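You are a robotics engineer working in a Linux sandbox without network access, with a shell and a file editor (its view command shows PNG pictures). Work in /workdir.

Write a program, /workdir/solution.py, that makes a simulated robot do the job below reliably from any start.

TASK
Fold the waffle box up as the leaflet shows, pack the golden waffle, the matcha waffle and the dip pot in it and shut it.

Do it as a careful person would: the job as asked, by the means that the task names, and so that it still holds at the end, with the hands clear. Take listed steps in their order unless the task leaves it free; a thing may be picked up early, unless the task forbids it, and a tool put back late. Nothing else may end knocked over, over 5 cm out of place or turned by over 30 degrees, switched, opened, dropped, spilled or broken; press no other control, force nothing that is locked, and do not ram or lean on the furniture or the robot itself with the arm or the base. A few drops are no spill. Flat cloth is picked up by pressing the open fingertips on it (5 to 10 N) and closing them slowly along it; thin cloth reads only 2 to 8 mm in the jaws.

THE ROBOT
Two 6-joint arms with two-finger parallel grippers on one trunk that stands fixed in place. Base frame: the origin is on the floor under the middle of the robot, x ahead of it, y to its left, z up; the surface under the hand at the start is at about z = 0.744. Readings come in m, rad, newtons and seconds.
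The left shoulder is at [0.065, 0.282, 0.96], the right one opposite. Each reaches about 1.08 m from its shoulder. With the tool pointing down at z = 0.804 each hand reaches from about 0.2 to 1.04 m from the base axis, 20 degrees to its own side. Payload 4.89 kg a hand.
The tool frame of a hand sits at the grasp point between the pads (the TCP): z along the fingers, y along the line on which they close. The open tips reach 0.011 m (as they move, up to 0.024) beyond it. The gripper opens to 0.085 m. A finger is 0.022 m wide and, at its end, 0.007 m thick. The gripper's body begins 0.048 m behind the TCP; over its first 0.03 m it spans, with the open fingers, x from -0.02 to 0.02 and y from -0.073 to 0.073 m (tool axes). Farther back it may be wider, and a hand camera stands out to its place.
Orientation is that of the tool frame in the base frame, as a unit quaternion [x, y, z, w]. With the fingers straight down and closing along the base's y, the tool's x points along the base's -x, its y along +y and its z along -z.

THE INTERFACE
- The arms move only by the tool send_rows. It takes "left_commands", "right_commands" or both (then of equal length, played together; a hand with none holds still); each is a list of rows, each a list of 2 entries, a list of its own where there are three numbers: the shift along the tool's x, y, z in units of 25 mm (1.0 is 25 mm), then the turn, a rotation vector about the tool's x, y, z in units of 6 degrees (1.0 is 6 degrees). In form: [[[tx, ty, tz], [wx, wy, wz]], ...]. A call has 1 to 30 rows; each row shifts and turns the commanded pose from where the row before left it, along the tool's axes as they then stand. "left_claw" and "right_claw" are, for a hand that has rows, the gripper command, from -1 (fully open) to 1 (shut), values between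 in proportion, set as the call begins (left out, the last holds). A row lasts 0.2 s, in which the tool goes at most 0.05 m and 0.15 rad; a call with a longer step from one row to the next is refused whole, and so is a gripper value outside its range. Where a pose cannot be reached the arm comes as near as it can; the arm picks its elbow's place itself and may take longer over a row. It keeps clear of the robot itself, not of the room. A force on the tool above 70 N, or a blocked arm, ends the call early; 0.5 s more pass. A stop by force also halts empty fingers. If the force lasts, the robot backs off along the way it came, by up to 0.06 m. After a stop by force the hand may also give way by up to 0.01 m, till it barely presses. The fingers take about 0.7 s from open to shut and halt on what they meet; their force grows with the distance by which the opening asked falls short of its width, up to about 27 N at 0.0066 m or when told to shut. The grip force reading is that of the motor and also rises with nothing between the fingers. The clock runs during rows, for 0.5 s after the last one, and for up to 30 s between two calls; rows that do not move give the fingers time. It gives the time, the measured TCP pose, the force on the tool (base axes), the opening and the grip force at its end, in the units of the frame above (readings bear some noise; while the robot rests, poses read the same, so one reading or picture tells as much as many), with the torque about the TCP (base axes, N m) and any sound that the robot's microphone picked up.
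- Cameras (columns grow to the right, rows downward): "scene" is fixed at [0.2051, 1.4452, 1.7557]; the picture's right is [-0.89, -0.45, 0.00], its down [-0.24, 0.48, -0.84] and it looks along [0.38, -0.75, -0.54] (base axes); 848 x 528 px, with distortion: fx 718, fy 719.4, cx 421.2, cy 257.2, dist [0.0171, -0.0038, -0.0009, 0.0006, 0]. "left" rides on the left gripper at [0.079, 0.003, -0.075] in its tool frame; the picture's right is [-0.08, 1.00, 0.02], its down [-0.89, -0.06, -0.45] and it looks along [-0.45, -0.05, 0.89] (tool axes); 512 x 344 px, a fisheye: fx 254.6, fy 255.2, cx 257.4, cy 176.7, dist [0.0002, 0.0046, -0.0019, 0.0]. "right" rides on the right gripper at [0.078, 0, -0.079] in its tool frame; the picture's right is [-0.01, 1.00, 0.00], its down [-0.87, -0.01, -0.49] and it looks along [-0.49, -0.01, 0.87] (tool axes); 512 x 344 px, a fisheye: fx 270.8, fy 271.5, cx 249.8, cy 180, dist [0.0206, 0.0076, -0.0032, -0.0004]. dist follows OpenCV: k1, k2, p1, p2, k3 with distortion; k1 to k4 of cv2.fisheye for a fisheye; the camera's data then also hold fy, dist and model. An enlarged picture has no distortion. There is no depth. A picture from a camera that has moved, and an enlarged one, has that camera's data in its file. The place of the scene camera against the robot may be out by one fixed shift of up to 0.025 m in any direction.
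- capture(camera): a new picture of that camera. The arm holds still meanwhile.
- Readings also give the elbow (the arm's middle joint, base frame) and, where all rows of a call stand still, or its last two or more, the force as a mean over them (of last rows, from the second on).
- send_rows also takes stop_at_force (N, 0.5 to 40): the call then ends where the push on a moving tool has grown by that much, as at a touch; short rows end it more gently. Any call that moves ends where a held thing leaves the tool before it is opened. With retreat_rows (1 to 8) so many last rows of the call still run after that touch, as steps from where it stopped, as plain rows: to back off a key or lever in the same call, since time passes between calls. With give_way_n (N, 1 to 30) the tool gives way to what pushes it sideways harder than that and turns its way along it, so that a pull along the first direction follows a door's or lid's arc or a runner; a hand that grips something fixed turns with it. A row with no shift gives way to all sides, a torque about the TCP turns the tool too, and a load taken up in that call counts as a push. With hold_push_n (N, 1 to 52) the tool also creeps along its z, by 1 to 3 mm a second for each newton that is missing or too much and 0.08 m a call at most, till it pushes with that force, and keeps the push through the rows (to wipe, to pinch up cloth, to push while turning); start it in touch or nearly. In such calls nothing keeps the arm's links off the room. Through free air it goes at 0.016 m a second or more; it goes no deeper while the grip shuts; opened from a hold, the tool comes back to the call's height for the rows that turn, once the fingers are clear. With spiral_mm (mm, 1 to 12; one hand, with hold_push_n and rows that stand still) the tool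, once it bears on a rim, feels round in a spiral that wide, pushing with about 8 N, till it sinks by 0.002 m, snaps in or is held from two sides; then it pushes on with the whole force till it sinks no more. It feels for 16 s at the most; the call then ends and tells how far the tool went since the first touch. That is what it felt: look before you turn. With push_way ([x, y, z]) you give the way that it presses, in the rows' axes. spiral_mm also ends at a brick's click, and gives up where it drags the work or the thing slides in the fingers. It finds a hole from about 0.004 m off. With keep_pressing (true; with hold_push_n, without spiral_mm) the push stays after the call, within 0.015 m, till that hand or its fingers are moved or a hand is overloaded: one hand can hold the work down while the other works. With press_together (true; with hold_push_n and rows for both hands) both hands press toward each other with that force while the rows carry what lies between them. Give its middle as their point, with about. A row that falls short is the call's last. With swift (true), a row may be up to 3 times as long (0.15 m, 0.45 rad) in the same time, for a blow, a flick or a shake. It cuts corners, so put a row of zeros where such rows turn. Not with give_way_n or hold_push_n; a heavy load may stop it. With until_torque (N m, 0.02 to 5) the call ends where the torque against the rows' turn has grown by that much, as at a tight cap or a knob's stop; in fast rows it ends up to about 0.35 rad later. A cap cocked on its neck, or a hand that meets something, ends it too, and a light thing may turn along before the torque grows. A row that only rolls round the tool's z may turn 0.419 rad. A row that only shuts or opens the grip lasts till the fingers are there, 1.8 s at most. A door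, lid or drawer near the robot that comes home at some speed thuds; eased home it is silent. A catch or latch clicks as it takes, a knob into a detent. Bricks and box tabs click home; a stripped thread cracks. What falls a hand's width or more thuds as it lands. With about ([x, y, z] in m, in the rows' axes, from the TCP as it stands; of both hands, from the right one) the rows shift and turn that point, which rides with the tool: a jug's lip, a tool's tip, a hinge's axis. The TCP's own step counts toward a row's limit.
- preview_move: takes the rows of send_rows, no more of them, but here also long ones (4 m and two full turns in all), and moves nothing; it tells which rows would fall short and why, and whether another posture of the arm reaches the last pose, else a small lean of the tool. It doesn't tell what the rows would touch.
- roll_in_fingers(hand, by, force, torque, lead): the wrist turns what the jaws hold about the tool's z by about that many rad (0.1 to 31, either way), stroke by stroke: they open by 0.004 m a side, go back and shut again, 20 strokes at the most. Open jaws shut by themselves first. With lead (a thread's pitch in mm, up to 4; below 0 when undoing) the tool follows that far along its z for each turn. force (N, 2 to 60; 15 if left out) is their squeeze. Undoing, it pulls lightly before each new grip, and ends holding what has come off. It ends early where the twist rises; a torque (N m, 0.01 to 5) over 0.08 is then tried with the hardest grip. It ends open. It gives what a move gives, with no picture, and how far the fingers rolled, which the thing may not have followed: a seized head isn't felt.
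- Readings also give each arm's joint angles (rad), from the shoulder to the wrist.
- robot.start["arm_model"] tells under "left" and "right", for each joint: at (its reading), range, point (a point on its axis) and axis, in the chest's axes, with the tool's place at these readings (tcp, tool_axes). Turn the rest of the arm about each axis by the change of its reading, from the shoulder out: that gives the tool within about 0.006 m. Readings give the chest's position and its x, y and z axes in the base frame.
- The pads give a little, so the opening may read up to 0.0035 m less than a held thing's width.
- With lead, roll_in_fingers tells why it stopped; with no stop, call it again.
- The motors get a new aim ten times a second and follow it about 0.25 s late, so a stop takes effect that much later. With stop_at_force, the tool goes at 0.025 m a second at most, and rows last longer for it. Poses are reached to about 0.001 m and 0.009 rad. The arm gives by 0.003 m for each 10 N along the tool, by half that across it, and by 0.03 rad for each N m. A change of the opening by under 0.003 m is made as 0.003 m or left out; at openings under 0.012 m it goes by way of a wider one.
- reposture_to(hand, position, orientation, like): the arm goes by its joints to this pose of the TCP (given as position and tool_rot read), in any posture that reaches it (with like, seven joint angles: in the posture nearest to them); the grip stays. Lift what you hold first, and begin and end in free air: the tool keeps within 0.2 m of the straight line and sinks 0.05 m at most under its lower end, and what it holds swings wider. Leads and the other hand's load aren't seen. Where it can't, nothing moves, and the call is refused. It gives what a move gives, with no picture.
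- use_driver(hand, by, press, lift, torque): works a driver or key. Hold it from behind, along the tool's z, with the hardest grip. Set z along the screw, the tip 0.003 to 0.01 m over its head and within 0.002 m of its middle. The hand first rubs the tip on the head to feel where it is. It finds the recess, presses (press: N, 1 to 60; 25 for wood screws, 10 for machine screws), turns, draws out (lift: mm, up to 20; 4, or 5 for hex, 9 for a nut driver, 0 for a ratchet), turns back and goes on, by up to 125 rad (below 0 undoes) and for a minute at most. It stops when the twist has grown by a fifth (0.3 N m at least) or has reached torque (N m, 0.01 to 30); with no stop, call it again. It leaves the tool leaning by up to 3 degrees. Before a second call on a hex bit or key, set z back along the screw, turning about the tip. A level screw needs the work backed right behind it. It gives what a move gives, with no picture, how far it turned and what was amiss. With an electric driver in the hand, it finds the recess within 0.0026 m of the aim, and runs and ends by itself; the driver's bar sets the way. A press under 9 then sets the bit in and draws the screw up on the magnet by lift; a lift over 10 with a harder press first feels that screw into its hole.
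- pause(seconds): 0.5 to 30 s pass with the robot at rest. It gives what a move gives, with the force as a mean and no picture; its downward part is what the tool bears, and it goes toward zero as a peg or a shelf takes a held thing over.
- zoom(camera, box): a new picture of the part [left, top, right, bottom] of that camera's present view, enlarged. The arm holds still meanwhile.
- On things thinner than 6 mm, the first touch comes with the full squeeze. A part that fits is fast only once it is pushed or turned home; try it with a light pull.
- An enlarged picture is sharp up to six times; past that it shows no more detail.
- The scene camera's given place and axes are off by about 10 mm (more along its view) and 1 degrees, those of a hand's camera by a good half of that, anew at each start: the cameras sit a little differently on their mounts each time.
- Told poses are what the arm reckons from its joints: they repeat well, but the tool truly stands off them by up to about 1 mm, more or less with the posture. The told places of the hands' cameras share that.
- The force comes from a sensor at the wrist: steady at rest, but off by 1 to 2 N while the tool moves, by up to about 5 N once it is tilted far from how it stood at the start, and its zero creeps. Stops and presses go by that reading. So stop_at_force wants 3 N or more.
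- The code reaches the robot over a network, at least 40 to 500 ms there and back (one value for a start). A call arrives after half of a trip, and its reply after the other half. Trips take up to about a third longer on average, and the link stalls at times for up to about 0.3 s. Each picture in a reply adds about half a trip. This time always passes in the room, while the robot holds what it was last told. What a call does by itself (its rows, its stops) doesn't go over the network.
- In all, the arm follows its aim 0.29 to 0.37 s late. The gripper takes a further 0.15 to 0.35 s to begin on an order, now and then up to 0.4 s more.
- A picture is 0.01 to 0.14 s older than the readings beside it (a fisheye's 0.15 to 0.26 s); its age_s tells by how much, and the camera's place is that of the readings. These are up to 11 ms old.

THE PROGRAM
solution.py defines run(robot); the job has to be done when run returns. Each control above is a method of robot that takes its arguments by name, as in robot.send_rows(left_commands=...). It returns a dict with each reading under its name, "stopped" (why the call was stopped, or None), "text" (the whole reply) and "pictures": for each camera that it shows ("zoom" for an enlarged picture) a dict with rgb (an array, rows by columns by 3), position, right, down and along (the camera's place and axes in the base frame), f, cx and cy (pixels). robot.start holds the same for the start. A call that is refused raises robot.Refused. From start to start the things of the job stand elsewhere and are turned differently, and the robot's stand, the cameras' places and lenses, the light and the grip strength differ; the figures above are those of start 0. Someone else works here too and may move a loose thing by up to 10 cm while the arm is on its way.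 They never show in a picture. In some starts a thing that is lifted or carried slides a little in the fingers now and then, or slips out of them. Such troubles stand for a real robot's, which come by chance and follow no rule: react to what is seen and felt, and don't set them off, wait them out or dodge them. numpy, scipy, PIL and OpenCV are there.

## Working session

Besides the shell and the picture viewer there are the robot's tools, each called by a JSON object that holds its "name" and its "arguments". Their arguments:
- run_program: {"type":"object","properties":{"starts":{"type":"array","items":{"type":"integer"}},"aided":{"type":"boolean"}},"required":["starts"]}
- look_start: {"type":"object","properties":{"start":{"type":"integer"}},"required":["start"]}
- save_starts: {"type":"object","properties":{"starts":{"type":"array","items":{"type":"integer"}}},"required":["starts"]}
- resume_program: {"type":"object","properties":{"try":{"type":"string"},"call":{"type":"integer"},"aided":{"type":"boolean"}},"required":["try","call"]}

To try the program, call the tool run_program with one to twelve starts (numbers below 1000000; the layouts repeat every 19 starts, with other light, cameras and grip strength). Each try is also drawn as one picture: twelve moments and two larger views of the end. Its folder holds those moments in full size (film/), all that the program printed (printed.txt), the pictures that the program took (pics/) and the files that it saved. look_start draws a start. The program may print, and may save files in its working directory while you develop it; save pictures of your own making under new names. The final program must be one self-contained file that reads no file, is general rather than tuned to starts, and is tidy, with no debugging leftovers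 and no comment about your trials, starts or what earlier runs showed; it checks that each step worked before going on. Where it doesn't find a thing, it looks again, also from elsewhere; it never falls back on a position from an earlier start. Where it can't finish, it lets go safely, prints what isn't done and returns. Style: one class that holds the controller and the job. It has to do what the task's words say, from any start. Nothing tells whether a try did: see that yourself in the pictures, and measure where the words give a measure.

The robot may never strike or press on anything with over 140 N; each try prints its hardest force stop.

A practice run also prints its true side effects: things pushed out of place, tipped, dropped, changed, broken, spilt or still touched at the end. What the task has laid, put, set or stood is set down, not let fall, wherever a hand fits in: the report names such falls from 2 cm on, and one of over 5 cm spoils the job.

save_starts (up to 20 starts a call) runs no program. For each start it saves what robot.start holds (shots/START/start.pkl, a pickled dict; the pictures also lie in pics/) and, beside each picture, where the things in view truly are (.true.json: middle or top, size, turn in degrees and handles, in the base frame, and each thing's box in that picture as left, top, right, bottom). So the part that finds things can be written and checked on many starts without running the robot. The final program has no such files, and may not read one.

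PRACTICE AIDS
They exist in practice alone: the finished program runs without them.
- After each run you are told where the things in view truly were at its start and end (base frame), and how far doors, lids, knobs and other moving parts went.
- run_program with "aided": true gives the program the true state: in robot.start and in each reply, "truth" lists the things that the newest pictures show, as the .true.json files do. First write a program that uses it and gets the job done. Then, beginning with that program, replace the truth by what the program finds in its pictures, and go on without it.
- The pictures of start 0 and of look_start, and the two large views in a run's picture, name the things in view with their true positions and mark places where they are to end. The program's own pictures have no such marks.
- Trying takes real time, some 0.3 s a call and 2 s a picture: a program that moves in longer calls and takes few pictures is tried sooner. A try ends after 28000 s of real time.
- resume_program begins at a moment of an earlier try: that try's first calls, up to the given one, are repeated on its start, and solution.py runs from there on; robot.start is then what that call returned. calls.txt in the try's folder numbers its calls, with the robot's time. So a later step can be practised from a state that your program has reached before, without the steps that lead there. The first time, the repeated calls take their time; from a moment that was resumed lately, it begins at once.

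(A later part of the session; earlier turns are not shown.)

{"name": "run_program", "arguments": {"starts": [171,172,175,180], "aided": true}}

```text
start 171: the program ran to its end; ended at 1629 s after 504 calls; force stops 0; side effects: none; picture: runs/079_start171/film.png
truly, at the start (base frame, m): waffle box middle [0.749, 0.22, 0.745], turned -37.0 degrees; golden waffle middle [0.756, -0.267, 0.753], turned 115.0 degrees; waffle box inside top [0.75, 0.221, 0.747], turned -37.0 degrees; matcha waffle middle [0.92, -0.294, 0.753], turned 57.0 degrees; dip pot middle [0.829, -0.084, 0.756], turned 126.0 degrees; waffle box left front ear middle [0.593, 0.209, 0.745], turned to -0.0 degrees (shut 90.0, open 0.0); waffle box left side middle [0.655, 0.291, 0.745], turned to -0.0 degrees (shut 90.0, open 0.0); waffle box front wall middle [0.687, 0.137, 0.745], turned to -0.0 degrees (shut 90.0, open 0.0); waffle box wall top middle [0.669, 0.114, 0.745], turned to -0.0 degrees (shut 90.0, open 0.0); waffle box inner wall middle [0.651, 0.09, 0.745], turned to -0.0 degrees (shut 90.0, open 0.0); waffle box left back ear middle [0.717, 0.373, 0.745], turned to 0.0 degrees (shut 90.0, open 0.0); waffle box back wall middle [0.812, 0.302, 0.745], turned to -0.0 degrees (shut 90.0, open 0.0); waffle box right front ear middle [0.781, 0.067, 0.745], turned to -0.0 degrees (shut 90.0, open 0.0); waffle box right side middle [0.843, 0.148, 0.745], turned to -0.0 degrees (shut 90.0, open 0.0); waffle box right back ear middle [0.905, 0.23, 0.745], turned to 0.0 degrees (shut 90.0, open 0.0); waffle box left lid wing middle [0.787, 0.447, 0.745], turned to 0.0 degrees (shut 90.0, open 0.0)
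truly, at the end (base frame, m): waffle box middle [0.749, 0.078, 0.745], turned 25.0 degrees; golden waffle middle [0.756, -0.267, 0.753], turned 115.0 degrees; waffle box inside top [0.748, 0.08, 0.747], turned 25.0 degrees; matcha waffle middle [0.92, -0.294, 0.753], turned 57.0 degrees; dip pot middle [0.829, -0.084, 0.756], turned 126.0 degrees; waffle box left lid wing middle [0.599, 0.196, 0.833], turned to 95.7 degrees (shut 90.0, open 0.0); waffle box lid middle [0.672, 0.241, 0.815], turned to 6.9 degrees (shut 90.0, open 0.0); waffle box lid flap middle [0.64, 0.308, 0.871], turned to -0.0 degrees (shut 90.0, open 0.0); waffle box left back ear middle [0.661, 0.119, 0.772], turned to 88.1 degrees (shut 90.0, open 0.0); waffle box left side middle [0.666, 0.039, 0.772], turned to 90.1 degrees (shut 90.0, open 0.0); waffle box back wall middle [0.706, 0.168, 0.759], turned to 29.9 degrees (shut 90.0, open 0.0); waffle box wall top middle [0.78, 0.012, 0.799], turned to 81.3 degrees (shut 90.0, open 0.0); waffle box right back ear middle [0.774, 0.171, 0.772], turned to 89.4 degrees (shut 90.0, open 0.0); waffle box right lid wing middle [0.768, 0.289, 0.817], turned to 0.2 degrees (shut 90.0, open 0.0); waffle box inner wall middle [0.778, 0.015, 0.773], turned to 97.9 degrees (shut 90.0, open 0.0); waffle box front wall middle [0.781, 0.009, 0.772], turned to 89.5 degrees (shut 90.0, open 0.0)
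truly, parts that move: waffle box left front ear turns from 90 (shut) to 0 (open) degrees: -0 at the start, -36.3 to 145.3 on the way, 89.6 at the end; waffle box left side turns from 90 (shut) to 0 (open) degrees: -0 at the start, -0 to 148.7 on the way, 90.1 at the end; waffle box front wall turns from 90 (shut) to 0 (open) degrees: -0 at the start, -0 to 90.5 on the way, 89.5 at the end; waffle box wall top turns from 90 (shut) to 0 (open) degrees: -0 at the start, -0 to 91.3 on the way, 81.3 at the end; waffle box inner wall turns from 90 (shut) to 0 (open) degrees: -0 at the start, -0 to 109.8 on the way, 97.9 at the end; waffle box left back ear turns from 90 (shut) to 0 (open) degrees: 0 at the start, -36.2 to 149.1 on the way, 88.1 at the end; waffle box back wall turns from 90 (shut) to 0 (open) degrees: -0 at the start, -0 to 90.5 on the way, 29.9 at the end; waffle box right front ear turns from 90 (shut) to 0 (open) degrees: -0 at the start, -40.8 to 144.2 on the way, 89.6 at the end

start 172: the program ran to its end; ended at 1443 s after 477 calls; force stops 0; side effects: none; picture: runs/079_start172/film.png
truly, at the start (base frame, m): waffle box middle [0.839, 0.011, 0.742], turned 169.0 degrees; golden waffle middle [0.869, -0.385, 0.75], turned -44.0 degrees; waffle box inside top [0.839, 0.009, 0.744], turned 169.0 degrees; matcha waffle middle [0.648, -0.347, 0.75], turned 113.0 degrees; dip pot middle [0.958, -0.382, 0.753], turned 70.0 degrees; waffle box right side middle [0.723, 0.034, 0.742], turned to -0.0 degrees (shut 90.0, open 0.0); waffle box right front ear middle [0.743, 0.134, 0.742], turned to -0.0 degrees (shut 90.0, open 0.0); waffle box right back ear middle [0.704, -0.067, 0.742], turned to 0.0 degrees (shut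 90.0, open 0.0); waffle box right lid wing middle [0.695, -0.169, 0.742], turned to 0.0 degrees (shut 90.0, open 0.0); waffle box front wall middle [0.859, 0.112, 0.742], turned to -0.0 degrees (shut 90.0, open 0.0); waffle box wall top middle [0.865, 0.142, 0.742], turned to -0.0 degrees (shut 90.0, open 0.0); waffle box inner wall middle [0.87, 0.171, 0.742], turned to -0.0 degrees (shut 90.0, open 0.0); waffle box back wall middle [0.819, -0.09, 0.742], turned to -0.0 degrees (shut 90.0, open 0.0); waffle box lid flap middle [0.782, -0.278, 0.742], turned to 0.0 degrees (shut 90.0, open 0.0)
truly, at the end (base frame, m): waffle box middle [0.69, 0.159, 0.742], turned -178.0 degrees; golden waffle middle [0.869, -0.385, 0.75], turned -44.0 degrees; waffle box inside top [0.69, 0.157, 0.744], turned -178.0 degrees; matcha waffle middle [0.648, -0.347, 0.75], turned 113.0 degrees; dip pot middle [0.958, -0.382, 0.753], turned 70.0 degrees; waffle box lid middle [0.695, -0.017, 0.817], turned to 7.7 degrees (shut 90.0, open 0.0); waffle box left lid wing middle [0.802, -0.016, 0.819], turned to 0.4 degrees (shut 90.0, open 0.0); waffle box lid flap middle [0.697, -0.088, 0.878], turned to 2.1 degrees (shut 90.0, open 0.0); waffle box left back ear middle [0.755, 0.088, 0.769], turned to 90.4 degrees (shut 90.0, open 0.0); waffle box right lid wing middle [0.61, -0.009, 0.835], turned to 96.5 degrees (shut 90.0, open 0.0); waffle box left side middle [0.782, 0.161, 0.769], turned to 89.0 degrees (shut 90.0, open 0.0); waffle box wall top middle [0.688, 0.232, 0.796], turned to 80.2 degrees (shut 90.0, open 0.0); waffle box back wall middle [0.693, 0.06, 0.757], turned to 32.6 degrees (shut 90.0, open 0.0); waffle box right back ear middle [0.63, 0.083, 0.769], turned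 to 89.3 degrees (shut 90.0, open 0.0); waffle box inner wall middle [0.688, 0.228, 0.77], turned to 98.9 degrees (shut 90.0, open 0.0); waffle box front wall middle [0.688, 0.236, 0.769], turned to 89.5 degrees (shut 90.0, open 0.0)
truly, parts that move: waffle box right side turns from 90 (shut) to 0 (open) degrees: -0 at the start, -0 to 148.5 on the way, 89.4 at the end; waffle box right front ear turns from 90 (shut) to 0 (open) degrees: -0 at the start, -35.4 to 144.2 on the way, 89.6 at the end; waffle box right back ear turns from 90 (shut) to 0 (open) degrees: 0 at the start, -35.3 to 151.2 on the way, 89.3 at the end; waffle box right lid wing turns from 90 (shut) to 0 (open) degrees: 0 at the start, 0 to 162.4 on the way, 96.5 at the end; waffle box front wall turns from 90 (shut) to 0 (open) degrees: -0 at the start, -0 to 90.5 on the way, 89.5 at the end; waffle box wall top turns from 90 (shut) to 0 (open) degrees: -0 at the start, -0 to 97.1 on the way, 80.2 at the end; waffle box inner wall turns from 90 (shut) to 0 (open) degrees: -0 at the start, -0 to 109.3 on the way, 98.9 at the end; waffle box back wall turns from 90 (shut) to 0 (open) degrees: -0 at the start, -0 to 90.5 on the way, 32.6 at the end

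start 175: the program ran to its end; ended at 1428 s after 490 calls; force stops 0; side effects: none; picture: runs/079_start175/film.png
truly, at the start (base frame, m): waffle box middle [0.775, 0.021, 0.743], turned -175.0 degrees; golden waffle middle [0.71, -0.399, 0.752], turned -164.0 degrees; waffle box inside top [0.775, 0.019, 0.744], turned -175.0 degrees; matcha waffle middle [0.867, -0.503, 0.752], turned 32.0 degrees; dip pot middle [0.893, -0.363, 0.754], turned -135.0 degrees; waffle box right front ear middle [0.647, 0.112, 0.743], turned to -0.0 degrees (shut 90.0, open 0.0); waffle box right side middle [0.657, 0.01, 0.743], turned to -0.0 degrees (shut 90.0, open 0.0); waffle box right back ear middle [0.667, -0.092, 0.743], turned to 0.0 degrees (shut 90.0, open 0.0); waffle box front wall middle [0.765, 0.124, 0.743], turned to -0.0 degrees (shut 90.0, open 0.0); waffle box wall top middle [0.762, 0.153, 0.743], turned to -0.0 degrees (shut 90.0, open 0.0); waffle box inner wall middle [0.759, 0.183, 0.743], turned to -0.0 degrees (shut 90.0, open 0.0); waffle box right lid wing middle [0.687, -0.193, 0.743], turned to 0.0 degrees (shut 90.0, open 0.0); waffle box lid flap middle [0.803, -0.273, 0.743], turned to 0.0 degrees (shut 90.0, open 0.0); waffle box back wall middle [0.784, -0.082, 0.743], turned to -0.0 degrees (shut 90.0, open 0.0); waffle box lid middle [0.794, -0.18, 0.743], turned to 0.0 degrees (shut 90.0, open 0.0); waffle box left front ear middle [0.882, 0.134, 0.743], turned to -0.0 degrees (shut 90.0, open 0.0)
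truly, at the end (base frame, m): waffle box middle [0.709, 0.124, 0.743], turned -180.0 degrees; golden waffle middle [0.71, -0.399, 0.752], turned -164.0 degrees; waffle box inside top [0.709, 0.122, 0.744], turned -180.0 degrees; matcha waffle middle [0.867, -0.503, 0.752], turned 32.0 degrees; dip pot middle [0.893, -0.363, 0.754], turned -135.0 degrees; waffle box lid middle [0.709, -0.056, 0.813], turned to 7.3 degrees (shut 90.0, open 0.0); waffle box left lid wing middle [0.816, -0.058, 0.815], turned to 0.5 degrees (shut 90.0, open 0.0); waffle box left back ear middle [0.772, 0.052, 0.77], turned to 91.2 degrees (shut 90.0, open 0.0); waffle box left side middle [0.801, 0.124, 0.77], turned to 88.8 degrees (shut 90.0, open 0.0); waffle box wall top middle [0.709, 0.197, 0.797], turned to 81.2 degrees (shut 90.0, open 0.0); waffle box lid flap middle [0.709, -0.13, 0.87], turned to 1.6 degrees (shut 90.0, open 0.0); waffle box right lid wing middle [0.624, -0.046, 0.831], turned to 95.4 degrees (shut 90.0, open 0.0); waffle box back wall middle [0.709, 0.024, 0.756], turned to 30.0 degrees (shut 90.0, open 0.0); waffle box right back ear middle [0.647, 0.051, 0.77], turned to 90.9 degrees (shut 90.0, open 0.0); waffle box left front ear middle [0.771, 0.197, 0.77], turned to 89.6 degrees (shut 90.0, open 0.0); waffle box inner wall middle [0.709, 0.194, 0.771], turned to 97.9 degrees (shut 90.0, open 0.0)
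truly, parts that move: waffle box right front ear turns from 90 (shut) to 0 (open) degrees: -0 at the start, -39 to 144 on the way, 89.6 at the end; waffle box right side turns from 90 (shut) to 0 (open) degrees: -0 at the start, -0 to 149.4 on the way, 89.8 at the end; waffle box right back ear turns from 90 (shut) to 0 (open) degrees: 0 at the start, -39 to 153.6 on the way, 90.9 at the end; waffle box front wall turns from 90 (shut) to 0 (open) degrees: -0 at the start, -0 to 90.5 on the way, 89.5 at the end; waffle box wall top turns from 90 (shut) to 0 (open) degrees: -0 at the start, -0 to 96.5 on the way, 81.2 at the end; waffle box inner wall turns from 90 (shut) to 0 (open) degrees: -0 at the start, -0 to 110.5 on the way, 97.9 at the end; waffle box right lid wing turns from 90 (shut) to 0 (open) degrees: 0 at the start, 0 to 160.5 on the way, 95.4 at the end; waffle box lid flap turns from 90 (shut) to 0 (open) degrees: 0 at the start, -20.4 to 16.9 on the way, 1.6 at the end

start 180: the program ran to its end; ended at 1345 s after 431 calls; force stops 0; side effects: none; picture: runs/079_start180/film.png
truly, at the start (base frame, m): waffle box middle [0.703, 0.255, 0.742], turned 20.0 degrees; golden waffle middle [1.013, -0.119, 0.751], turned -70.0 degrees; waffle box inside top [0.703, 0.257, 0.744], turned 20.0 degrees; matcha waffle middle [0.846, -0.094, 0.751], turned 73.0 degrees; dip pot middle [0.951, 0.035, 0.752], turned 44.0 degrees; waffle box left back ear middle [0.557, 0.311, 0.742], turned to 0.0 degrees (shut 90.0, open 0.0); waffle box left lid wing middle [0.532, 0.41, 0.742], turned to 0.0 degrees (shut 90.0, open 0.0); waffle box left side middle [0.592, 0.215, 0.742], turned to -0.0 degrees (shut 90.0, open 0.0); waffle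 box lid middle [0.634, 0.444, 0.742], turned to 0.0 degrees (shut 90.0, open 0.0); waffle box back wall middle [0.667, 0.352, 0.742], turned to -0.0 degrees (shut 90.0, open 0.0); waffle box lid flap middle [0.601, 0.532, 0.742], turned to 0.0 degrees (shut 90.0, open 0.0); waffle box left front ear middle [0.628, 0.118, 0.742], turned to -0.0 degrees (shut 90.0, open 0.0); waffle box inner wall middle [0.759, 0.103, 0.742], turned to -0.0 degrees (shut 90.0, open 0.0); waffle box right lid wing middle [0.733, 0.484, 0.742], turned to 0.0 degrees (shut 90.0, open 0.0); waffle box right back ear middle [0.778, 0.392, 0.742], turned to 0.0 degrees (shut 90.0, open 0.0); waffle box wall top middle [0.749, 0.13, 0.742], turned to -0.0 degrees (shut 90.0, open 0.0)
truly, at the end (base frame, m): waffle box middle [0.706, 0.235, 0.742], turned 45.0 degrees; golden waffle middle [1.013, -0.119, 0.751], turned -70.0 degrees; waffle box inside top [0.704, 0.236, 0.744], turned 45.0 degrees; matcha waffle middle [0.846, -0.094, 0.751], turned 73.0 degrees; dip pot middle [0.951, 0.035, 0.752], turned 44.0 degrees; waffle box left lid wing middle [0.524, 0.295, 0.828], turned to 96.0 degrees (shut 90.0, open 0.0); waffle box lid middle [0.577, 0.362, 0.81], turned to 6.1 degrees (shut 90.0, open 0.0); waffle box left back ear middle [0.61, 0.241, 0.769], turned to 91.6 degrees (shut 90.0, open 0.0); waffle box lid flap middle [0.523, 0.415, 0.865], turned to 1.8 degrees (shut 90.0, open 0.0); waffle box left side middle [0.641, 0.169, 0.769], turned to 88.8 degrees (shut 90.0, open 0.0); waffle box wall top middle [0.758, 0.183, 0.796], turned to 80.5 degrees (shut 90.0, open 0.0); waffle box back wall middle [0.635, 0.305, 0.755], turned to 29.6 degrees (shut 90.0, open 0.0);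 waffle box right back ear middle [0.697, 0.331, 0.769], turned to 88.6 degrees (shut 90.0, open 0.0); waffle box inner wall middle [0.755, 0.186, 0.77], turned to 98.6 degrees (shut 90.0, open 0.0); waffle box right lid wing middle [0.65, 0.44, 0.812], turned to 0.3 degrees (shut 90.0, open 0.0); waffle box front wall middle [0.76, 0.181, 0.769], turned to 89.5 degrees (shut 90.0, open 0.0)
truly, parts that move: waffle box left back ear turns from 90 (shut) to 0 (open) degrees: 0 at the start, -43.8 to 154.5 on the way, 91.6 at the end; waffle box left lid wing turns from 90 (shut) to 0 (open) degrees: 0 at the start, -0.2 to 161.4 on the way, 96 at the end; waffle box left side turns from 90 (shut) to 0 (open) degrees: -0 at the start, -0 to 150.5 on the way, 88.8 at the end; waffle box lid turns from 90 (shut) to 0 (open) degrees: 0 at the start, -0.1 to 30.2 on the way, 6.1 at the end; waffle box back wall turns from 90 (shut) to 0 (open) degrees: -0 at the start, -0.3 to 90.6 on the way, 29.6 at the end; waffle box lid flap turns from 90 (shut) to 0 (open) degrees: 0 at the start, -18.6 to 15.3 on the way, 1.8 at the end; waffle box left front ear turns from 90 (shut) to 0 (open) degrees: -0 at the start, -43.8 to 148.1 on the way, 89.6 at the end; waffle box inner wall turns from 90 (shut) to 0 (open) degrees: -0 at the start, -0 to 110 on the way, 98.6 at the end
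```

```bash
cd /workdir; for d in runs/079*; do echo $d; grep "TROUBLE" $d/log.txt | cut -c1-140; done; sed -n '140,$p' src/a_model.py
```

```text
runs/079_start171
969 TROUBLE the back wall is not folded
1090 TROUBLE the back wall is not folded
runs/079_start172
930 TROUBLE the back wall is not folded
runs/079_start175
917 TROUBLE the back wall is not folded
runs/079_start180
892 TROUBLE the back wall is not folded
        'inner wall': ('wall top', both((88.5, -136.3), (85.5, -187.7), (67, -187.7), (65, -190.8),
                                        (36, -190.8), (34, -187.7))),
        'back wall': (None, both((91, 76.5), (91, 129.7))),
        'lid': ('back wall', both((86.8, 129.7), (86.8, 272.6))),
        'flap': ('lid', both((81.3, 272.6), (69.8, 316.5))),
    }
    side = [(91.5, -73.3), (91.5, 73.3), (143.5, 73.3), (143.5, -73.3)]
    ear = [(94.2, 73.3), (142, 73.3), (142, 113.5), (132.2, 133.2), (94.2, 133.2)]
    wing = [(86.8, 265.3), (86.8, 136), (95, 137.5), (104.3, 143.2), (113, 152.8), (122, 166.5),
            (130.8, 184.5), (130.8, 248)]
    for word, sx in (('left', -1), ('right', 1)):
        panels[word + ' side'] = ('floor', side * vec(sx, 1))
        panels[word + ' front ear'] = (word + ' side', ear * vec(sx, -1))
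        panels[word + ' back ear'] = (word + ' side', ear * vec(sx, 1))
        panels[word + ' wing'] = ('lid', wing * vec(sx, 1))
    made = {}
    for name, (parent, outline) in panels.items():
        corners = np.c_[outline, np.full(len(outline), 1.5)]
        out = unit(np.cross(corners[1] - corners[0], Z))
        sense = np.sign((corners.mean(0) - corners[0]) @ out)
        rim, normals = [], []
        for a, b in zip(corners, np.roll(corners, -1, 0)):
            count = int(norm(b - a) / 4.5)
            rim += [a + (b - a) * (k + 0.5) / count for k in range(count)]
            normals += [-sense * unit(np.cross(b - a, Z))] * count
        mask = cv2.fillPoly(np.zeros((700, 700), np.uint8), [np.int32(corners[:, :2] + 350.5)], 1)
        made[name] = SimpleNamespace(parent=parent, corners=corners, hinge=corners[:2].mean(0),
                                     out=sense * out, axis=sense * np.cross(out, Z), rim=np.array(rim),
                                     normals=np.array(normals), mask=mask > 0)
    for panel in made.values():
        panel.cut = np.all([norm(panel.rim - a, axis=1) + norm(panel.rim - b, axis=1) > norm(a - b) + 1e-6
                            for a, b, *_ in (other.corners for other in made.values())], 0)
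    return made


PANELS = blank_panels()
HOLDS = [tool(0, turn(Z, bearing) @ turn(Y, tilt) @ turn(Z, roll) @ DOWN, TIP - 11 * cos(roll) * X)
         for bearing, tilt, roll in product(range(0, 360, 30), (20, 30, 40, 50), (0, 180))]


def panel_poses(box, angles):
    """What takes each panel from the flat blank to where it is at these fold angles."""
    sag = min(0, max(angles.get('back wall', 0), -angles.get('floor', 0)))
    poses = {None: box @ rigid(-53.2 * sin(sag) * Z)}
    for name, panel in PANELS.items():
        rotation = turn(panel.axis, angles.get(name, 0) - sag * (name == 'lid'))
        poses[name] = poses[panel.parent] @ tool(panel.hinge, rotation, panel.hinge)
    del poses[None]
    return poses


def wrist_axes(position, z):
    """Wrist centre, outward and sideways axes of the arm's plane, and the last link's axis."""
    wrist = position - 242 * z
    v = wrist - ARM_BASE
    pan = heading(v) - np.degrees(np.arcsin(134 / np.maximum(norm(v[:, :2], axis=1), 135)))
    out = np.c_[cos(pan), sin(pan), 0 * pan]
    side = np.cross(Z, out)
    return wrist, out, side, unit(np.cross(z, side))


def stances(hand, poses):
    """Poses as (position, direction of the fingers, roll of the last joint)."""
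    x, z, position = (poses[:, :3, k] * MIRROR[hand] for k in (0, 2, 3))
    back = -wrist_axes(position, z)[3]
    roll = np.degrees(np.arctan2((np.cross(back, x) * z).sum(1), (back * x).sum(1)))
    return np.c_[poses[:, :3, 3], poses[:, :3, 2], roll]


def stance_poses(hand, rows):
    z, roll = unit(rows[:, 3:6]) * MIRROR[hand], rows[:, 6:]
    back = -wrist_axes(rows[:, :3] * MIRROR[hand], z)[3]
    x, z = (back * cos(roll) + np.cross(z, back) * sin(roll)) * MIRROR[hand], z * MIRROR[hand]
    poses = np.tile(np.eye(4), (len(rows), 1, 1))
    poses[:, :3] = np.stack([x, np.cross(z, x), z, rows[:, :3]], 2)
    return poses


def arm_shape(hand, poses, width, load=()):
    """Balls round the arm at each pose (the fingers' first), and what it has to spare in reach."""
    poses = np.reshape(poses, (-1, 4, 4))
    z, position = (poses[:, :3, k] * MIRROR[hand] for k in (2, 3))
    wrist, out, side, link = wrist_axes(position, z)
    knuckle = wrist - 100 * link
    cuff = knuckle - 127 * side
    far, high = ((cuff - ARM_BASE) * out).sum(1), cuff[:, 2] - ARM_BASE[2]
    span = np.hypot(far, high)
    rise = np.arctan2(high, far) + np.arccos(np.clip((26961 + span ** 2) / (850 * span), -1, 1))
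    elbow = ARM_BASE + 425 * (np.cos(rise)[:, None] * out + np.sin(rise)[:, None] * Z) + 7 * side
    tip, half = tip_length(width), width / 2
    gripper = [((0, s * (half + 4), tip - 8), (0, s * (half + 12), tip - 36), 12, 3) for s in (-1, 1)]
    gripper += [((0, s * (half + 17), tip - 53), (0, s * (47 + half / 4), tip - 90), 17, 3) for s in (-1, 1)]
    gripper += [((0, -17, -80), (0, 17, -80), 29, 2), ((-40, 0, -112), (-40, 0, -95), 21, 2),
                ((0, 0, -112), (0, 0, -130), 40, 2), ((55, 0, -112), (82, 0, -99), 20, 2), *load]
    arm = [(position - 155 * z, wrist - 28 * z, 42, 5), (wrist + 10 * link, knuckle - 28 * link, 43, 5),
           (knuckle, cuff - 35 * side, 43, 6), (cuff, elbow, 43, 11), (elbow, elbow + 160 * side, 70, 3),
           (elbow + 131 * side, ARM_BASE + 150 * side, 60, 8)]
    local = np.concatenate([np.linspace(a, b, n) for a, b, _, n in gripper])
    centres = [local @ poses[:, :3, :3].transpose(0, 2, 1) + poses[:, None, :3, 3]]
    centres += [np.linspace(a, b, n, axis=1) * MIRROR[hand] for a, b, _, n in arm]
    radii = np.concatenate([[radius] * n for _, _, radius, n in gripper + arm])
    spare = np.minimum(np.minimum(810 - span, span - 200), 2 * (172 - abs(stances(hand, poses)[:, 6])))
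    return SimpleNamespace(centres=np.concatenate(centres, 1), radii=radii, spare=spare)


def arm_gaps(shape, other):
    """The least distance from each pose of one arm to any pose of the other."""
    a, b = shape.centres, other.centres.reshape(-1, 3)
    squares = (a * a).sum(2)[..., None] + (b * b).sum(1) - 2 * a @ b.T
    gaps = np.sqrt(np.maximum(squares, 0)) - np.tile(other.radii, len(other.centres))
    return (gaps.min(2) - shape.radii).min(1)


def block_gaps(points, blocks):
    """The distance of each point from the nearest block, given as (pose, half sizes)."""
    gaps = np.full(points.shape[:-1], 1e3)
    for pose, half in blocks:
        beyond = abs((points - pose[:3, 3]) @ pose[:3, :3]) - half
        gaps = np.minimum(gaps, norm(np.maximum(beyond, 0), axis=-1) + np.minimum(beyond.max(-1), 0))
    return gaps


def project(lens, eye, points):
    """Pixels of points, for a camera with this lens at the pose eye."""
    x, y, z = np.moveaxis((points - eye[:3, 3]) @ eye[:3, :3], -1, 0)
    k = lens.get('dist')
    if lens.get('model') == 'fisheye':
        radius = np.hypot(x, y) + 1e-9
        theta = np.minimum(np.arctan2(radius, z), 1.4)
        scale = theta * np.polyval([k[3], k[2], k[1], k[0], 1], theta ** 2) / radius
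        u, v = x * scale, y * scale
    else:
        u, v = (np.clip(c / np.maximum(z, 1), -1.5, 1.5) for c in (x, y))
        if k is not None:
            r2 = u * u + v * v
            scale = np.polyval([k[4], k[1], k[0], 1], r2)
            u, v = (u * scale + 2 * k[2] * u * v + k[3] * (r2 + 2 * u * u),
                    v * scale + 2 * k[3] * u * v + k[2] * (r2 + 2 * v * v))
    return np.stack([lens['f'] * u + lens['cx'], lens.get('fy', lens['f']) * v + lens['cy']], -1)


def flat_pixels(points):
    """Pixels without distortion of points in a camera's frame."""
    return FLAT_FOCUS * points[:, :2] / np.maximum(points[:, 2:], 10) + FLAT_MIDDLE


def sample(image, pixels):
    """The image's values between its pixels."""
    grid = np.float32(pixels).reshape(-1, pixels.shape[-2], 2)
    values = cv2.remap(image, grid, None, cv2.INTER_LINEAR, borderMode=cv2.BORDER_REPLICATE)
    return values.reshape(pixels.shape[:-1] + image.shape[2:])


class WaffleBoxJob:
    """The controller and the job. A step that goes wrong raises RuntimeError."""

    def __init__(self, robot):
        self.robot = robot
        self.reply = robot.start
        self.aim = {hand: self.pose(hand) for hand in HANDS}
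        self.grip = {hand: self.width(hand) for hand in HANDS}
        self.tare = {hand: np.zeros(3) for hand in HANDS}
        self.lens, self.mount = {}, {}
        self.trim = {camera: np.eye(4) for camera in HANDS + ('scene',)}
        self.place = vec(0, 0, TABLE_GUESS, 0)
        self.angles = dict.fromkeys(PANELS, 0)
        self.corner = None  # the table's front right corner, with x into the table
        self.leaflet = None  # the middle of the leaflet's lower edge, with x to its back
        self.foods = {}  # those on the table, with their places in the base frame
        self.packed = {}  # those in the box, with their places in its frame
        self.clicks = 0  # how many tabs were heard to go home
        self.carried = None  # the size of the food in the moving hand, and its pose in the tool frame
        self.subject = None  # what the present step works on
        self.retries = 0  # how often the present step has gone wrong
        self.holder = None  # the hand that holds the box down, and the spots that it stands among

    @property
    def box(self):
        return level(self.place)

    @property
    def far(self):
        """1 if the box's x axis points away from the robot, with the lid on the left; else -1."""
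        return np.sign(self.box[:2, 0] @ self.place[:2])

    @property
    def near(self):
        """Which side of the box is nearer to the robot."""
        return 'left' if self.far > 0 else 'right'
```

```bash
cd /workdir && grep -v '#dbg$' src/c_vision.py | sed -n 1,260p
```

```text
    # ------------------------------------------------------------------ seeing

    def view(self, camera, picture=None):
        """A picture with its camera's data and the arms' shapes."""
        picture = picture or self.robot.capture(camera=camera)['pictures'][camera]
        axes = np.column_stack([picture['right'], picture['down'], picture['along']])
        told = rigid(1000 * np.array(picture['position']), Rotation.from_matrix(axes).as_matrix())
        if camera in HANDS:
            self.lens[camera], self.mount[camera] = picture, inv(self.pose(camera)) @ told
        view = SimpleNamespace(camera=camera, lens=picture, told=told, eye=told @ self.trim[camera],
                               rgb=np.float32(picture['rgb']), arms=[self.shape(hand) for hand in HANDS])
        return view

    @staticmethod
    def in_sight(view, points):
        """Which points lie in the picture and not behind an arm."""
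        height, width = view.lens['rgb'].shape[:2]
        pixels = project(view.lens, view.eye, points)
        rays = points - view.eye[:3, 3]
        depth = norm(rays, axis=-1)
        rays = rays / depth[..., None]
        seen = (pixels > 4).all(-1) & (pixels < (width - 5, height - 5)).all(-1)
        seen &= rays @ view.eye[:3, 2] > cos(57)
        for arm in view.arms:
            for centre, radius in zip(arm.centres[0] - view.eye[:3, 3], arm.radii + 4):
                if norm(centre) > radius + 25:
                    along = rays @ centre
                    seen &= (along < np.sqrt(centre @ centre - radius ** 2)) | (along > depth + radius)
        return seen

    @staticmethod
    def card_depth(view, poses, points):
        """Where the ray to each point first meets card, as a multiple of the point's distance."""
        depth = np.full(points.shape[:-1], np.inf)
        for name, pose in poses.items():
            origin, rays = apply(inv(pose), view.eye[:3, 3]), (points - view.eye[:3, 3]) @ pose[:3, :3]
            t = (1.5 - origin[2]) / (rays[..., 2] + 1e-9)
            cells = np.clip(origin[:2] + rays[..., :2] * t[..., None] + 350.5, 0, 699).astype(int)
            met = PANELS[name].mask[cells[..., 1], cells[..., 0]] & (t > 0)
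            depth = np.where(met, np.minimum(depth, t), depth)
        return depth

    def look(self, hand, points, distance, unlike=(), past_card=False):
        """Take a picture from where the hand sees these points best, and unlike earlier views."""
        card = panel_poses(self.box, self.angles) if past_card else {}
        middle = (points.min(0) + points.max(0)) / 2
        eyes, slants = [], []
        for slant, bearing, roll in product((0, 15, 30, 45), range(0, 360, 30), range(0, 360, 30)):
            if slant or not bearing:
                facing = turn(turn(Z, bearing) @ Y, slant) @ turn(Z, roll) @ DOWN
                eyes.append(rigid(middle - facing[:, 2] * distance / cos(slant), facing @ turn(X, -10)))
                slants.append(slant)
        poses = np.array(eyes) @ inv(self.mount[hand])
        shape, other = arm_shape(hand, poses, OPEN), self.shape(OTHER[hand])
        gaps = self.clearance(shape, self.room_blocks() + self.card_blocks(), other)
        *rows, now, rest = stances(hand, np.r_[poses, [self.aim[hand], self.rest_pose(hand)]])
        for share in (0.12, 0.25, 0.4):
            on_the_way = stance_poses(hand, np.array(rows) + share * (rest - rows))
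            gaps = np.minimum(gaps, arm_gaps(arm_shape(hand, on_the_way, OPEN), other))
        scores = {}
        for k in np.flatnonzero((gaps > 20) & (poses[:, 2, 2] < -0.55)):
            own = SimpleNamespace(centres=shape.centres[k:k + 1, :12], radii=shape.radii[:12])
            trial = SimpleNamespace(lens=self.lens[hand], eye=eyes[k], arms=[own, other])
            seen = self.in_sight(trial, points) & (self.card_depth(trial, card, points) > 0.95)
            novelty = min([1] + [norm(eyes[k][:3, :3] - view.eye[:3, :3]) / 3
                                 + norm(eyes[k][:3, 3] - view.eye[:3, 3]) / 700 for view in unlike])
            ease = min(gaps[k], 60) / 400 - abs(rows[k][6] - now[6]) / 3000
            scores[k] = seen.mean() + 0.8 * novelty - (slants[k] / 80) ** 2 + ease
        if not scores:
            raise RuntimeError(f'the {hand} hand has nowhere to look from')
        self.travel(hand, poses[max(scores, key=scores.get)], OPEN)
        return self.view(hand)

    def table_grid(self, cell=4):
        x, y = np.meshgrid(np.arange(250, 1450, cell), np.arange(-950, 1000, cell))
        return np.dstack([x, y, np.full(x.shape, self.place[2])])

    def slopes(self, view, grid, channel, blur, faint=8):
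        """The gradient of one colour over the table's plane, with strong edges levelled."""
        image = cv2.GaussianBlur(sample(view.rgb, project(view.lens, view.eye, grid))[..., channel], (0, 0), blur)
        slope = np.dstack(np.gradient(image)[::-1])
        seen = cv2.resize(np.float32(self.in_sight(view, grid[::3, ::3])), image.shape[::-1])
        return np.float32(slope / (norm(slope, axis=2, keepdims=True) + faint) * seen[..., None])

    @staticmethod
    def match_outline(slope, points, normals, yaw, cell=4):
        """How well a bright shape with this outline and yaw fits at each cell of the grid."""
        rotation = turn(Z, yaw)[:2, :2]
        cells = np.round(points[:, :2] @ rotation.T / cell).astype(int)
        reach = abs(cells).max()
        kernel = np.zeros((2 * reach + 1, 2 * reach + 1, 2), np.float32)
        np.add.at(kernel, (cells[:, 1] + reach, cells[:, 0] + reach), -normals[:, :2] @ rotation.T)
        return sum(cv2.filter2D(slope[..., k], -1, kernel[..., k], borderType=cv2.BORDER_CONSTANT)
                   for k in (0, 1)) / len(points)

    def spot_blank(self, views):
        """The flat blank's rough place in the view that shows it best, or None."""
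        grid = self.table_grid()
        points, normals = (np.concatenate([getattr(p, key) for p in PANELS.values()]) for key in ('rim', 'normals'))
        above = SimpleNamespace(eye=rigid(1e4 * Z))
        outer = np.isinf(self.card_depth(above, panel_poses(np.eye(4), {}), points + 5 * normals))
        best = 0.35, None
        for view in views:
            slope = self.slopes(view, grid, 0, 1.5)
            for yaw in range(0, 360, 3):
                fit = self.match_outline(slope, points[outer], normals[outer], yaw)
                if fit.max() > best[0]:
                    best = fit.max(), np.r_[grid.reshape(-1, 3)[fit.argmax()], yaw]
        return best[1]

    def card_edges(self, view, reach):
        """Look for edges within reach (pixels) of the card's outline.

        Returns how many of its points are in sight, and a function that tells by how much
        given poses of the panels miss the edges found.
        """
        poses = panel_poses(self.box, self.angles)
        rims, acrosses, alongs = [], [], []
        for name, panel in PANELS.items():
            alongs.append(np.cross(panel.normals, Z))
            rays = unit(panel.rim - apply(inv(poses[name]), view.eye[:3, 3]))
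            across = unit(np.cross(rays, alongs[-1]))
            acrosses.append(across * np.sign((across * panel.normals).sum(1, keepdims=True)))
            cut_in_view = (rays * panel.normals).sum(1) < 0
            overhang = np.where(panel.cut, abs(across[:, 2]) * np.where(cut_in_view, 0.3, 1), 1)
            rims.append(panel.rim + 1.5 * overhang[:, None] * acrosses[-1])

        def outline(poses, shifts=[0] * len(rims)):
            return np.concatenate([apply(pose, rim + shift) for pose, rim, shift in zip(poses.values(), rims, shifts)])

        points = outline(poses)
        across, along = outline(poses, acrosses) - points, outline(poses, alongs) - points
        pixels = project(view.lens, view.eye, points)
        normals = unit(project(view.lens, view.eye, points + across) - pixels)
        usable = self.in_sight(view, points)
        for beyond in (2, 6):
            usable &= np.isinf(self.card_depth(view, poses, points + beyond * across))
        offsets = np.arange(-reach - 2, reach + 3)
        profile = np.mean([sample(view.rgb, project(view.lens, view.eye, points + aside * along)[:, None]
                                  + normals[:, None] * offsets[:, None]) for aside in np.linspace(-5, 5, 5)], 0) @ (1, 0, -0.6)
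        drop = profile[:, :-2] - profile[:, 2:]
        peak = 1 + (drop[:, 1:-1] * (1 - 0.4 * abs(offsets[2:-2]) / reach)).argmax(1)
        before, at, after = (drop[np.arange(len(peak)), peak + k] for k in (-1, 0, 1))
        found = usable & (at > 15) & (at >= before) & (at >= after)
        shift = offsets[1 + peak] + 0.5 * (after - before) / np.maximum(2 * at - before - after, 1e-3)
        pixels = pixels + normals * shift[:, None]
        return usable.sum(), lambda poses: ((project(view.lens, view.eye, outline(poses)[found]) - pixels[found])
                                            * normals[found]).sum(1)

    def fit_box(self, views, names=(), reaches=(6, 3, 2), calibrate=False):
        """Fit the box's place and these fold angles to its outline; if asked, its height and the cameras too.

        Returns the share of the outline that lies where it should.
        """
        free = [0, 1, 2, 3] if calibrate else [0, 1, 3]
        cameras = HANDS if calibrate else ()
        loose = [name for name, panel in PANELS.items() if panel.parent == 'lid' and self.angles[name] > 20]
        doubts = {**dict.fromkeys(loose, 5), **dict.fromkeys(names, 15)}
        expected = vec(*(self.angles[name] for name in doubts))

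        def misses(values):
            self.place[free], bends, trims = np.split(values, [len(free), len(free) + len(doubts)])
            self.angles.update(zip(doubts, expected + bends))
            for camera, trim in zip(cameras, trims.reshape(-1, 6)):
                self.trim[camera] = rigid(trim[:3], Rotation.from_rotvec(trim[3:] / 500).as_matrix())
            for view in views:
                view.eye = view.told @ self.trim[view.camera]
            poses = panel_poses(self.box, self.angles)
            return np.concatenate([edge(poses) for edge in edges])

        def costs(values, scale):
            miss = misses(values) / scale
            return np.r_[values[len(free):] / spreads, scale * np.sign(miss) * np.sqrt(np.log1p(miss ** 2))]

        spreads = vec(*doubts.values(), *[8] * 6 * len(cameras))
        values = np.r_[self.place[free], 0 * spreads]
        for reach in reaches:
            counts, edges = zip(*(self.card_edges(view, reach) for view in views))
            if len(misses(values)) < 30:
                return 0
            values = least_squares(costs, values, args=[reach / 4], max_nfev=25).x
        share = (abs(misses(values)) < 1.3).sum() / sum(counts)
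        return share

    def card_cues(self, view):
        """The view without distortion: where it is card-coloured (up to 1) or not (-1), and dark cut edges."""
        rays = np.dstack([*np.meshgrid(*(np.arange(-half, half) for half in FLAT_MIDDLE)),
                          np.full(2 * FLAT_MIDDLE[::-1], FLAT_FOCUS)]) @ view.eye[:3, :3].T
        points = view.eye[:3, 3] + rays * (view.eye[2, 3] - self.place[2]) / np.maximum(-rays[..., 2:], 20)
        seen = cv2.resize(np.float32(self.in_sight(view, points[2::4, 2::4])), points.shape[1::-1]) > 0.9
        red, _, blue = np.moveaxis(np.log(sample(view.rgb, project(view.lens, view.eye, points)) + 8), 2, 0)
        warmth = cv2.GaussianBlur(red - blue, (0, 0), 0.8)
        warmth -= np.percentile(warmth[seen], 20)
        least = np.interp(np.exp(red), (235, 258), (0.23, 0))  # glare washes the colour out
        card = np.float32(np.clip(np.minimum(warmth - least, 0.9 - warmth) / 0.08, -1, 1))
        dark = cv2.morphologyEx(red, cv2.MORPH_BLACKHAT, np.ones((7, 7)))
        return card * seen, np.clip(cv2.GaussianBlur(dark, (0, 0), 1.5) * 8 - 0.6, 0, 1) * seen

    def match_box(self, views, names):
        """The place and the angles of these folds at which the box covers what looks like card.

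        Returns two answers, the likelier first: one found from what is expected, one from guessed angles.
        """
        cues = [(inv(view.eye), *self.card_cues(view)) for view in views]
        expected = np.r_[self.place, [self.angles[name] for name in names]]

        def likeness(values):
            poses = panel_poses(level(values[:4]), {**self.angles, **dict(zip(names, values[4:]))})
            total = -2 * np.minimum(abs(values - expected), 20).sum()
            total += 30 * min(0, min(apply(poses[name], PANELS[name].corners)[:, 2].min() for name in PANELS) - values[2])
            for inward, card, dark in cues:
                covered = np.zeros(card.shape, np.uint8)
                for name, panel in PANELS.items():
                    pose = inward @ poses[name]
                    cv2.fillPoly(covered, [np.int32(16 * flat_pixels(apply(pose, panel.corners)))], 1, shift=4)
                    if name in names:
                        rim = apply(pose, panel.rim)
                        facing = np.maximum(-(unit(rim) @ pose[:3, :3] * panel.normals).sum(1), 0)
                        total += 20 * (facing * panel.cut) @ sample(dark, flat_pixels(rim))
                total += cv2.mean(card, covered)[0] * cv2.countNonZero(covered)
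            return total

        def climb(values, stages):
            best = likeness(values)
            for size, moves in stages:
                for _ in range(4 if size else 1):
                    before = best
                    for move in moves:
                        amounts = (-size, size) if size else np.arange(-15, 120, 7) - values @ move
                        for trial in values + np.outer(amounts, move):
                            score = likeness(trial)
                            if score > best:
                                values, best = trial, score
                    if best == before:
                        break
            return values

        units = np.eye(len(expected))
        shifts, bends = [units[0], units[1], units[3] / 4], dict(zip(names, units[4:]))
        pairs = [bends[PANELS[name].parent] - share * bends[name]
                 for name in names if PANELS[name].parent in names for share in (1, 1.5)]
        pairs += [share * bend + np.r_[self.box[:3, :3] @ PANELS[name].out, np.zeros(len(names) + 1)]
                  for name, bend in bends.items() for share in (-2, -1, -0.5, 0.5, 1, 2)]
        fine = [(size, [*shifts, *bends.values(), *pairs]) for size in (8, 4, 2)]
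        guesses = np.random.default_rng(0).uniform(0, 100, (100 * len(names), len(names)))
        guesses = sorted((np.r_[self.place, guess] for guess in guesses), key=likeness)[-4:]
        answers = (climb(expected, [(40, shifts), (16, shifts), (None, bends.values()), *fine]),
                   max((climb(guess, fine) for guess in (expected, *guesses)), key=likeness))
        return sorted(answers, key=likeness, reverse=True)

    def find_box(self, views, names):
        """Fit the box to the views. Returns the share of its outline that fits, and the greatest change of an angle."""
        expected, fits = self.angles, []
        for values in (*self.match_box(views, names), np.r_[self.place, [expected[name] for name in names]]):
            self.place, self.angles = values[:4].copy(), {**expected, **dict(zip(names, values[4:]))}
            share = self.fit_box(views, names)
            change = max((abs(self.angles[name] - expected[name]) for name in names), default=0)
            fits.append((share + 0.16 * (change < 15) - 0.08 * len(fits), share, change, self.place, self.angles))
        _, share, change, self.place, self.angles = max(fits, key=lambda fit: fit[0])
        return share, change
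```

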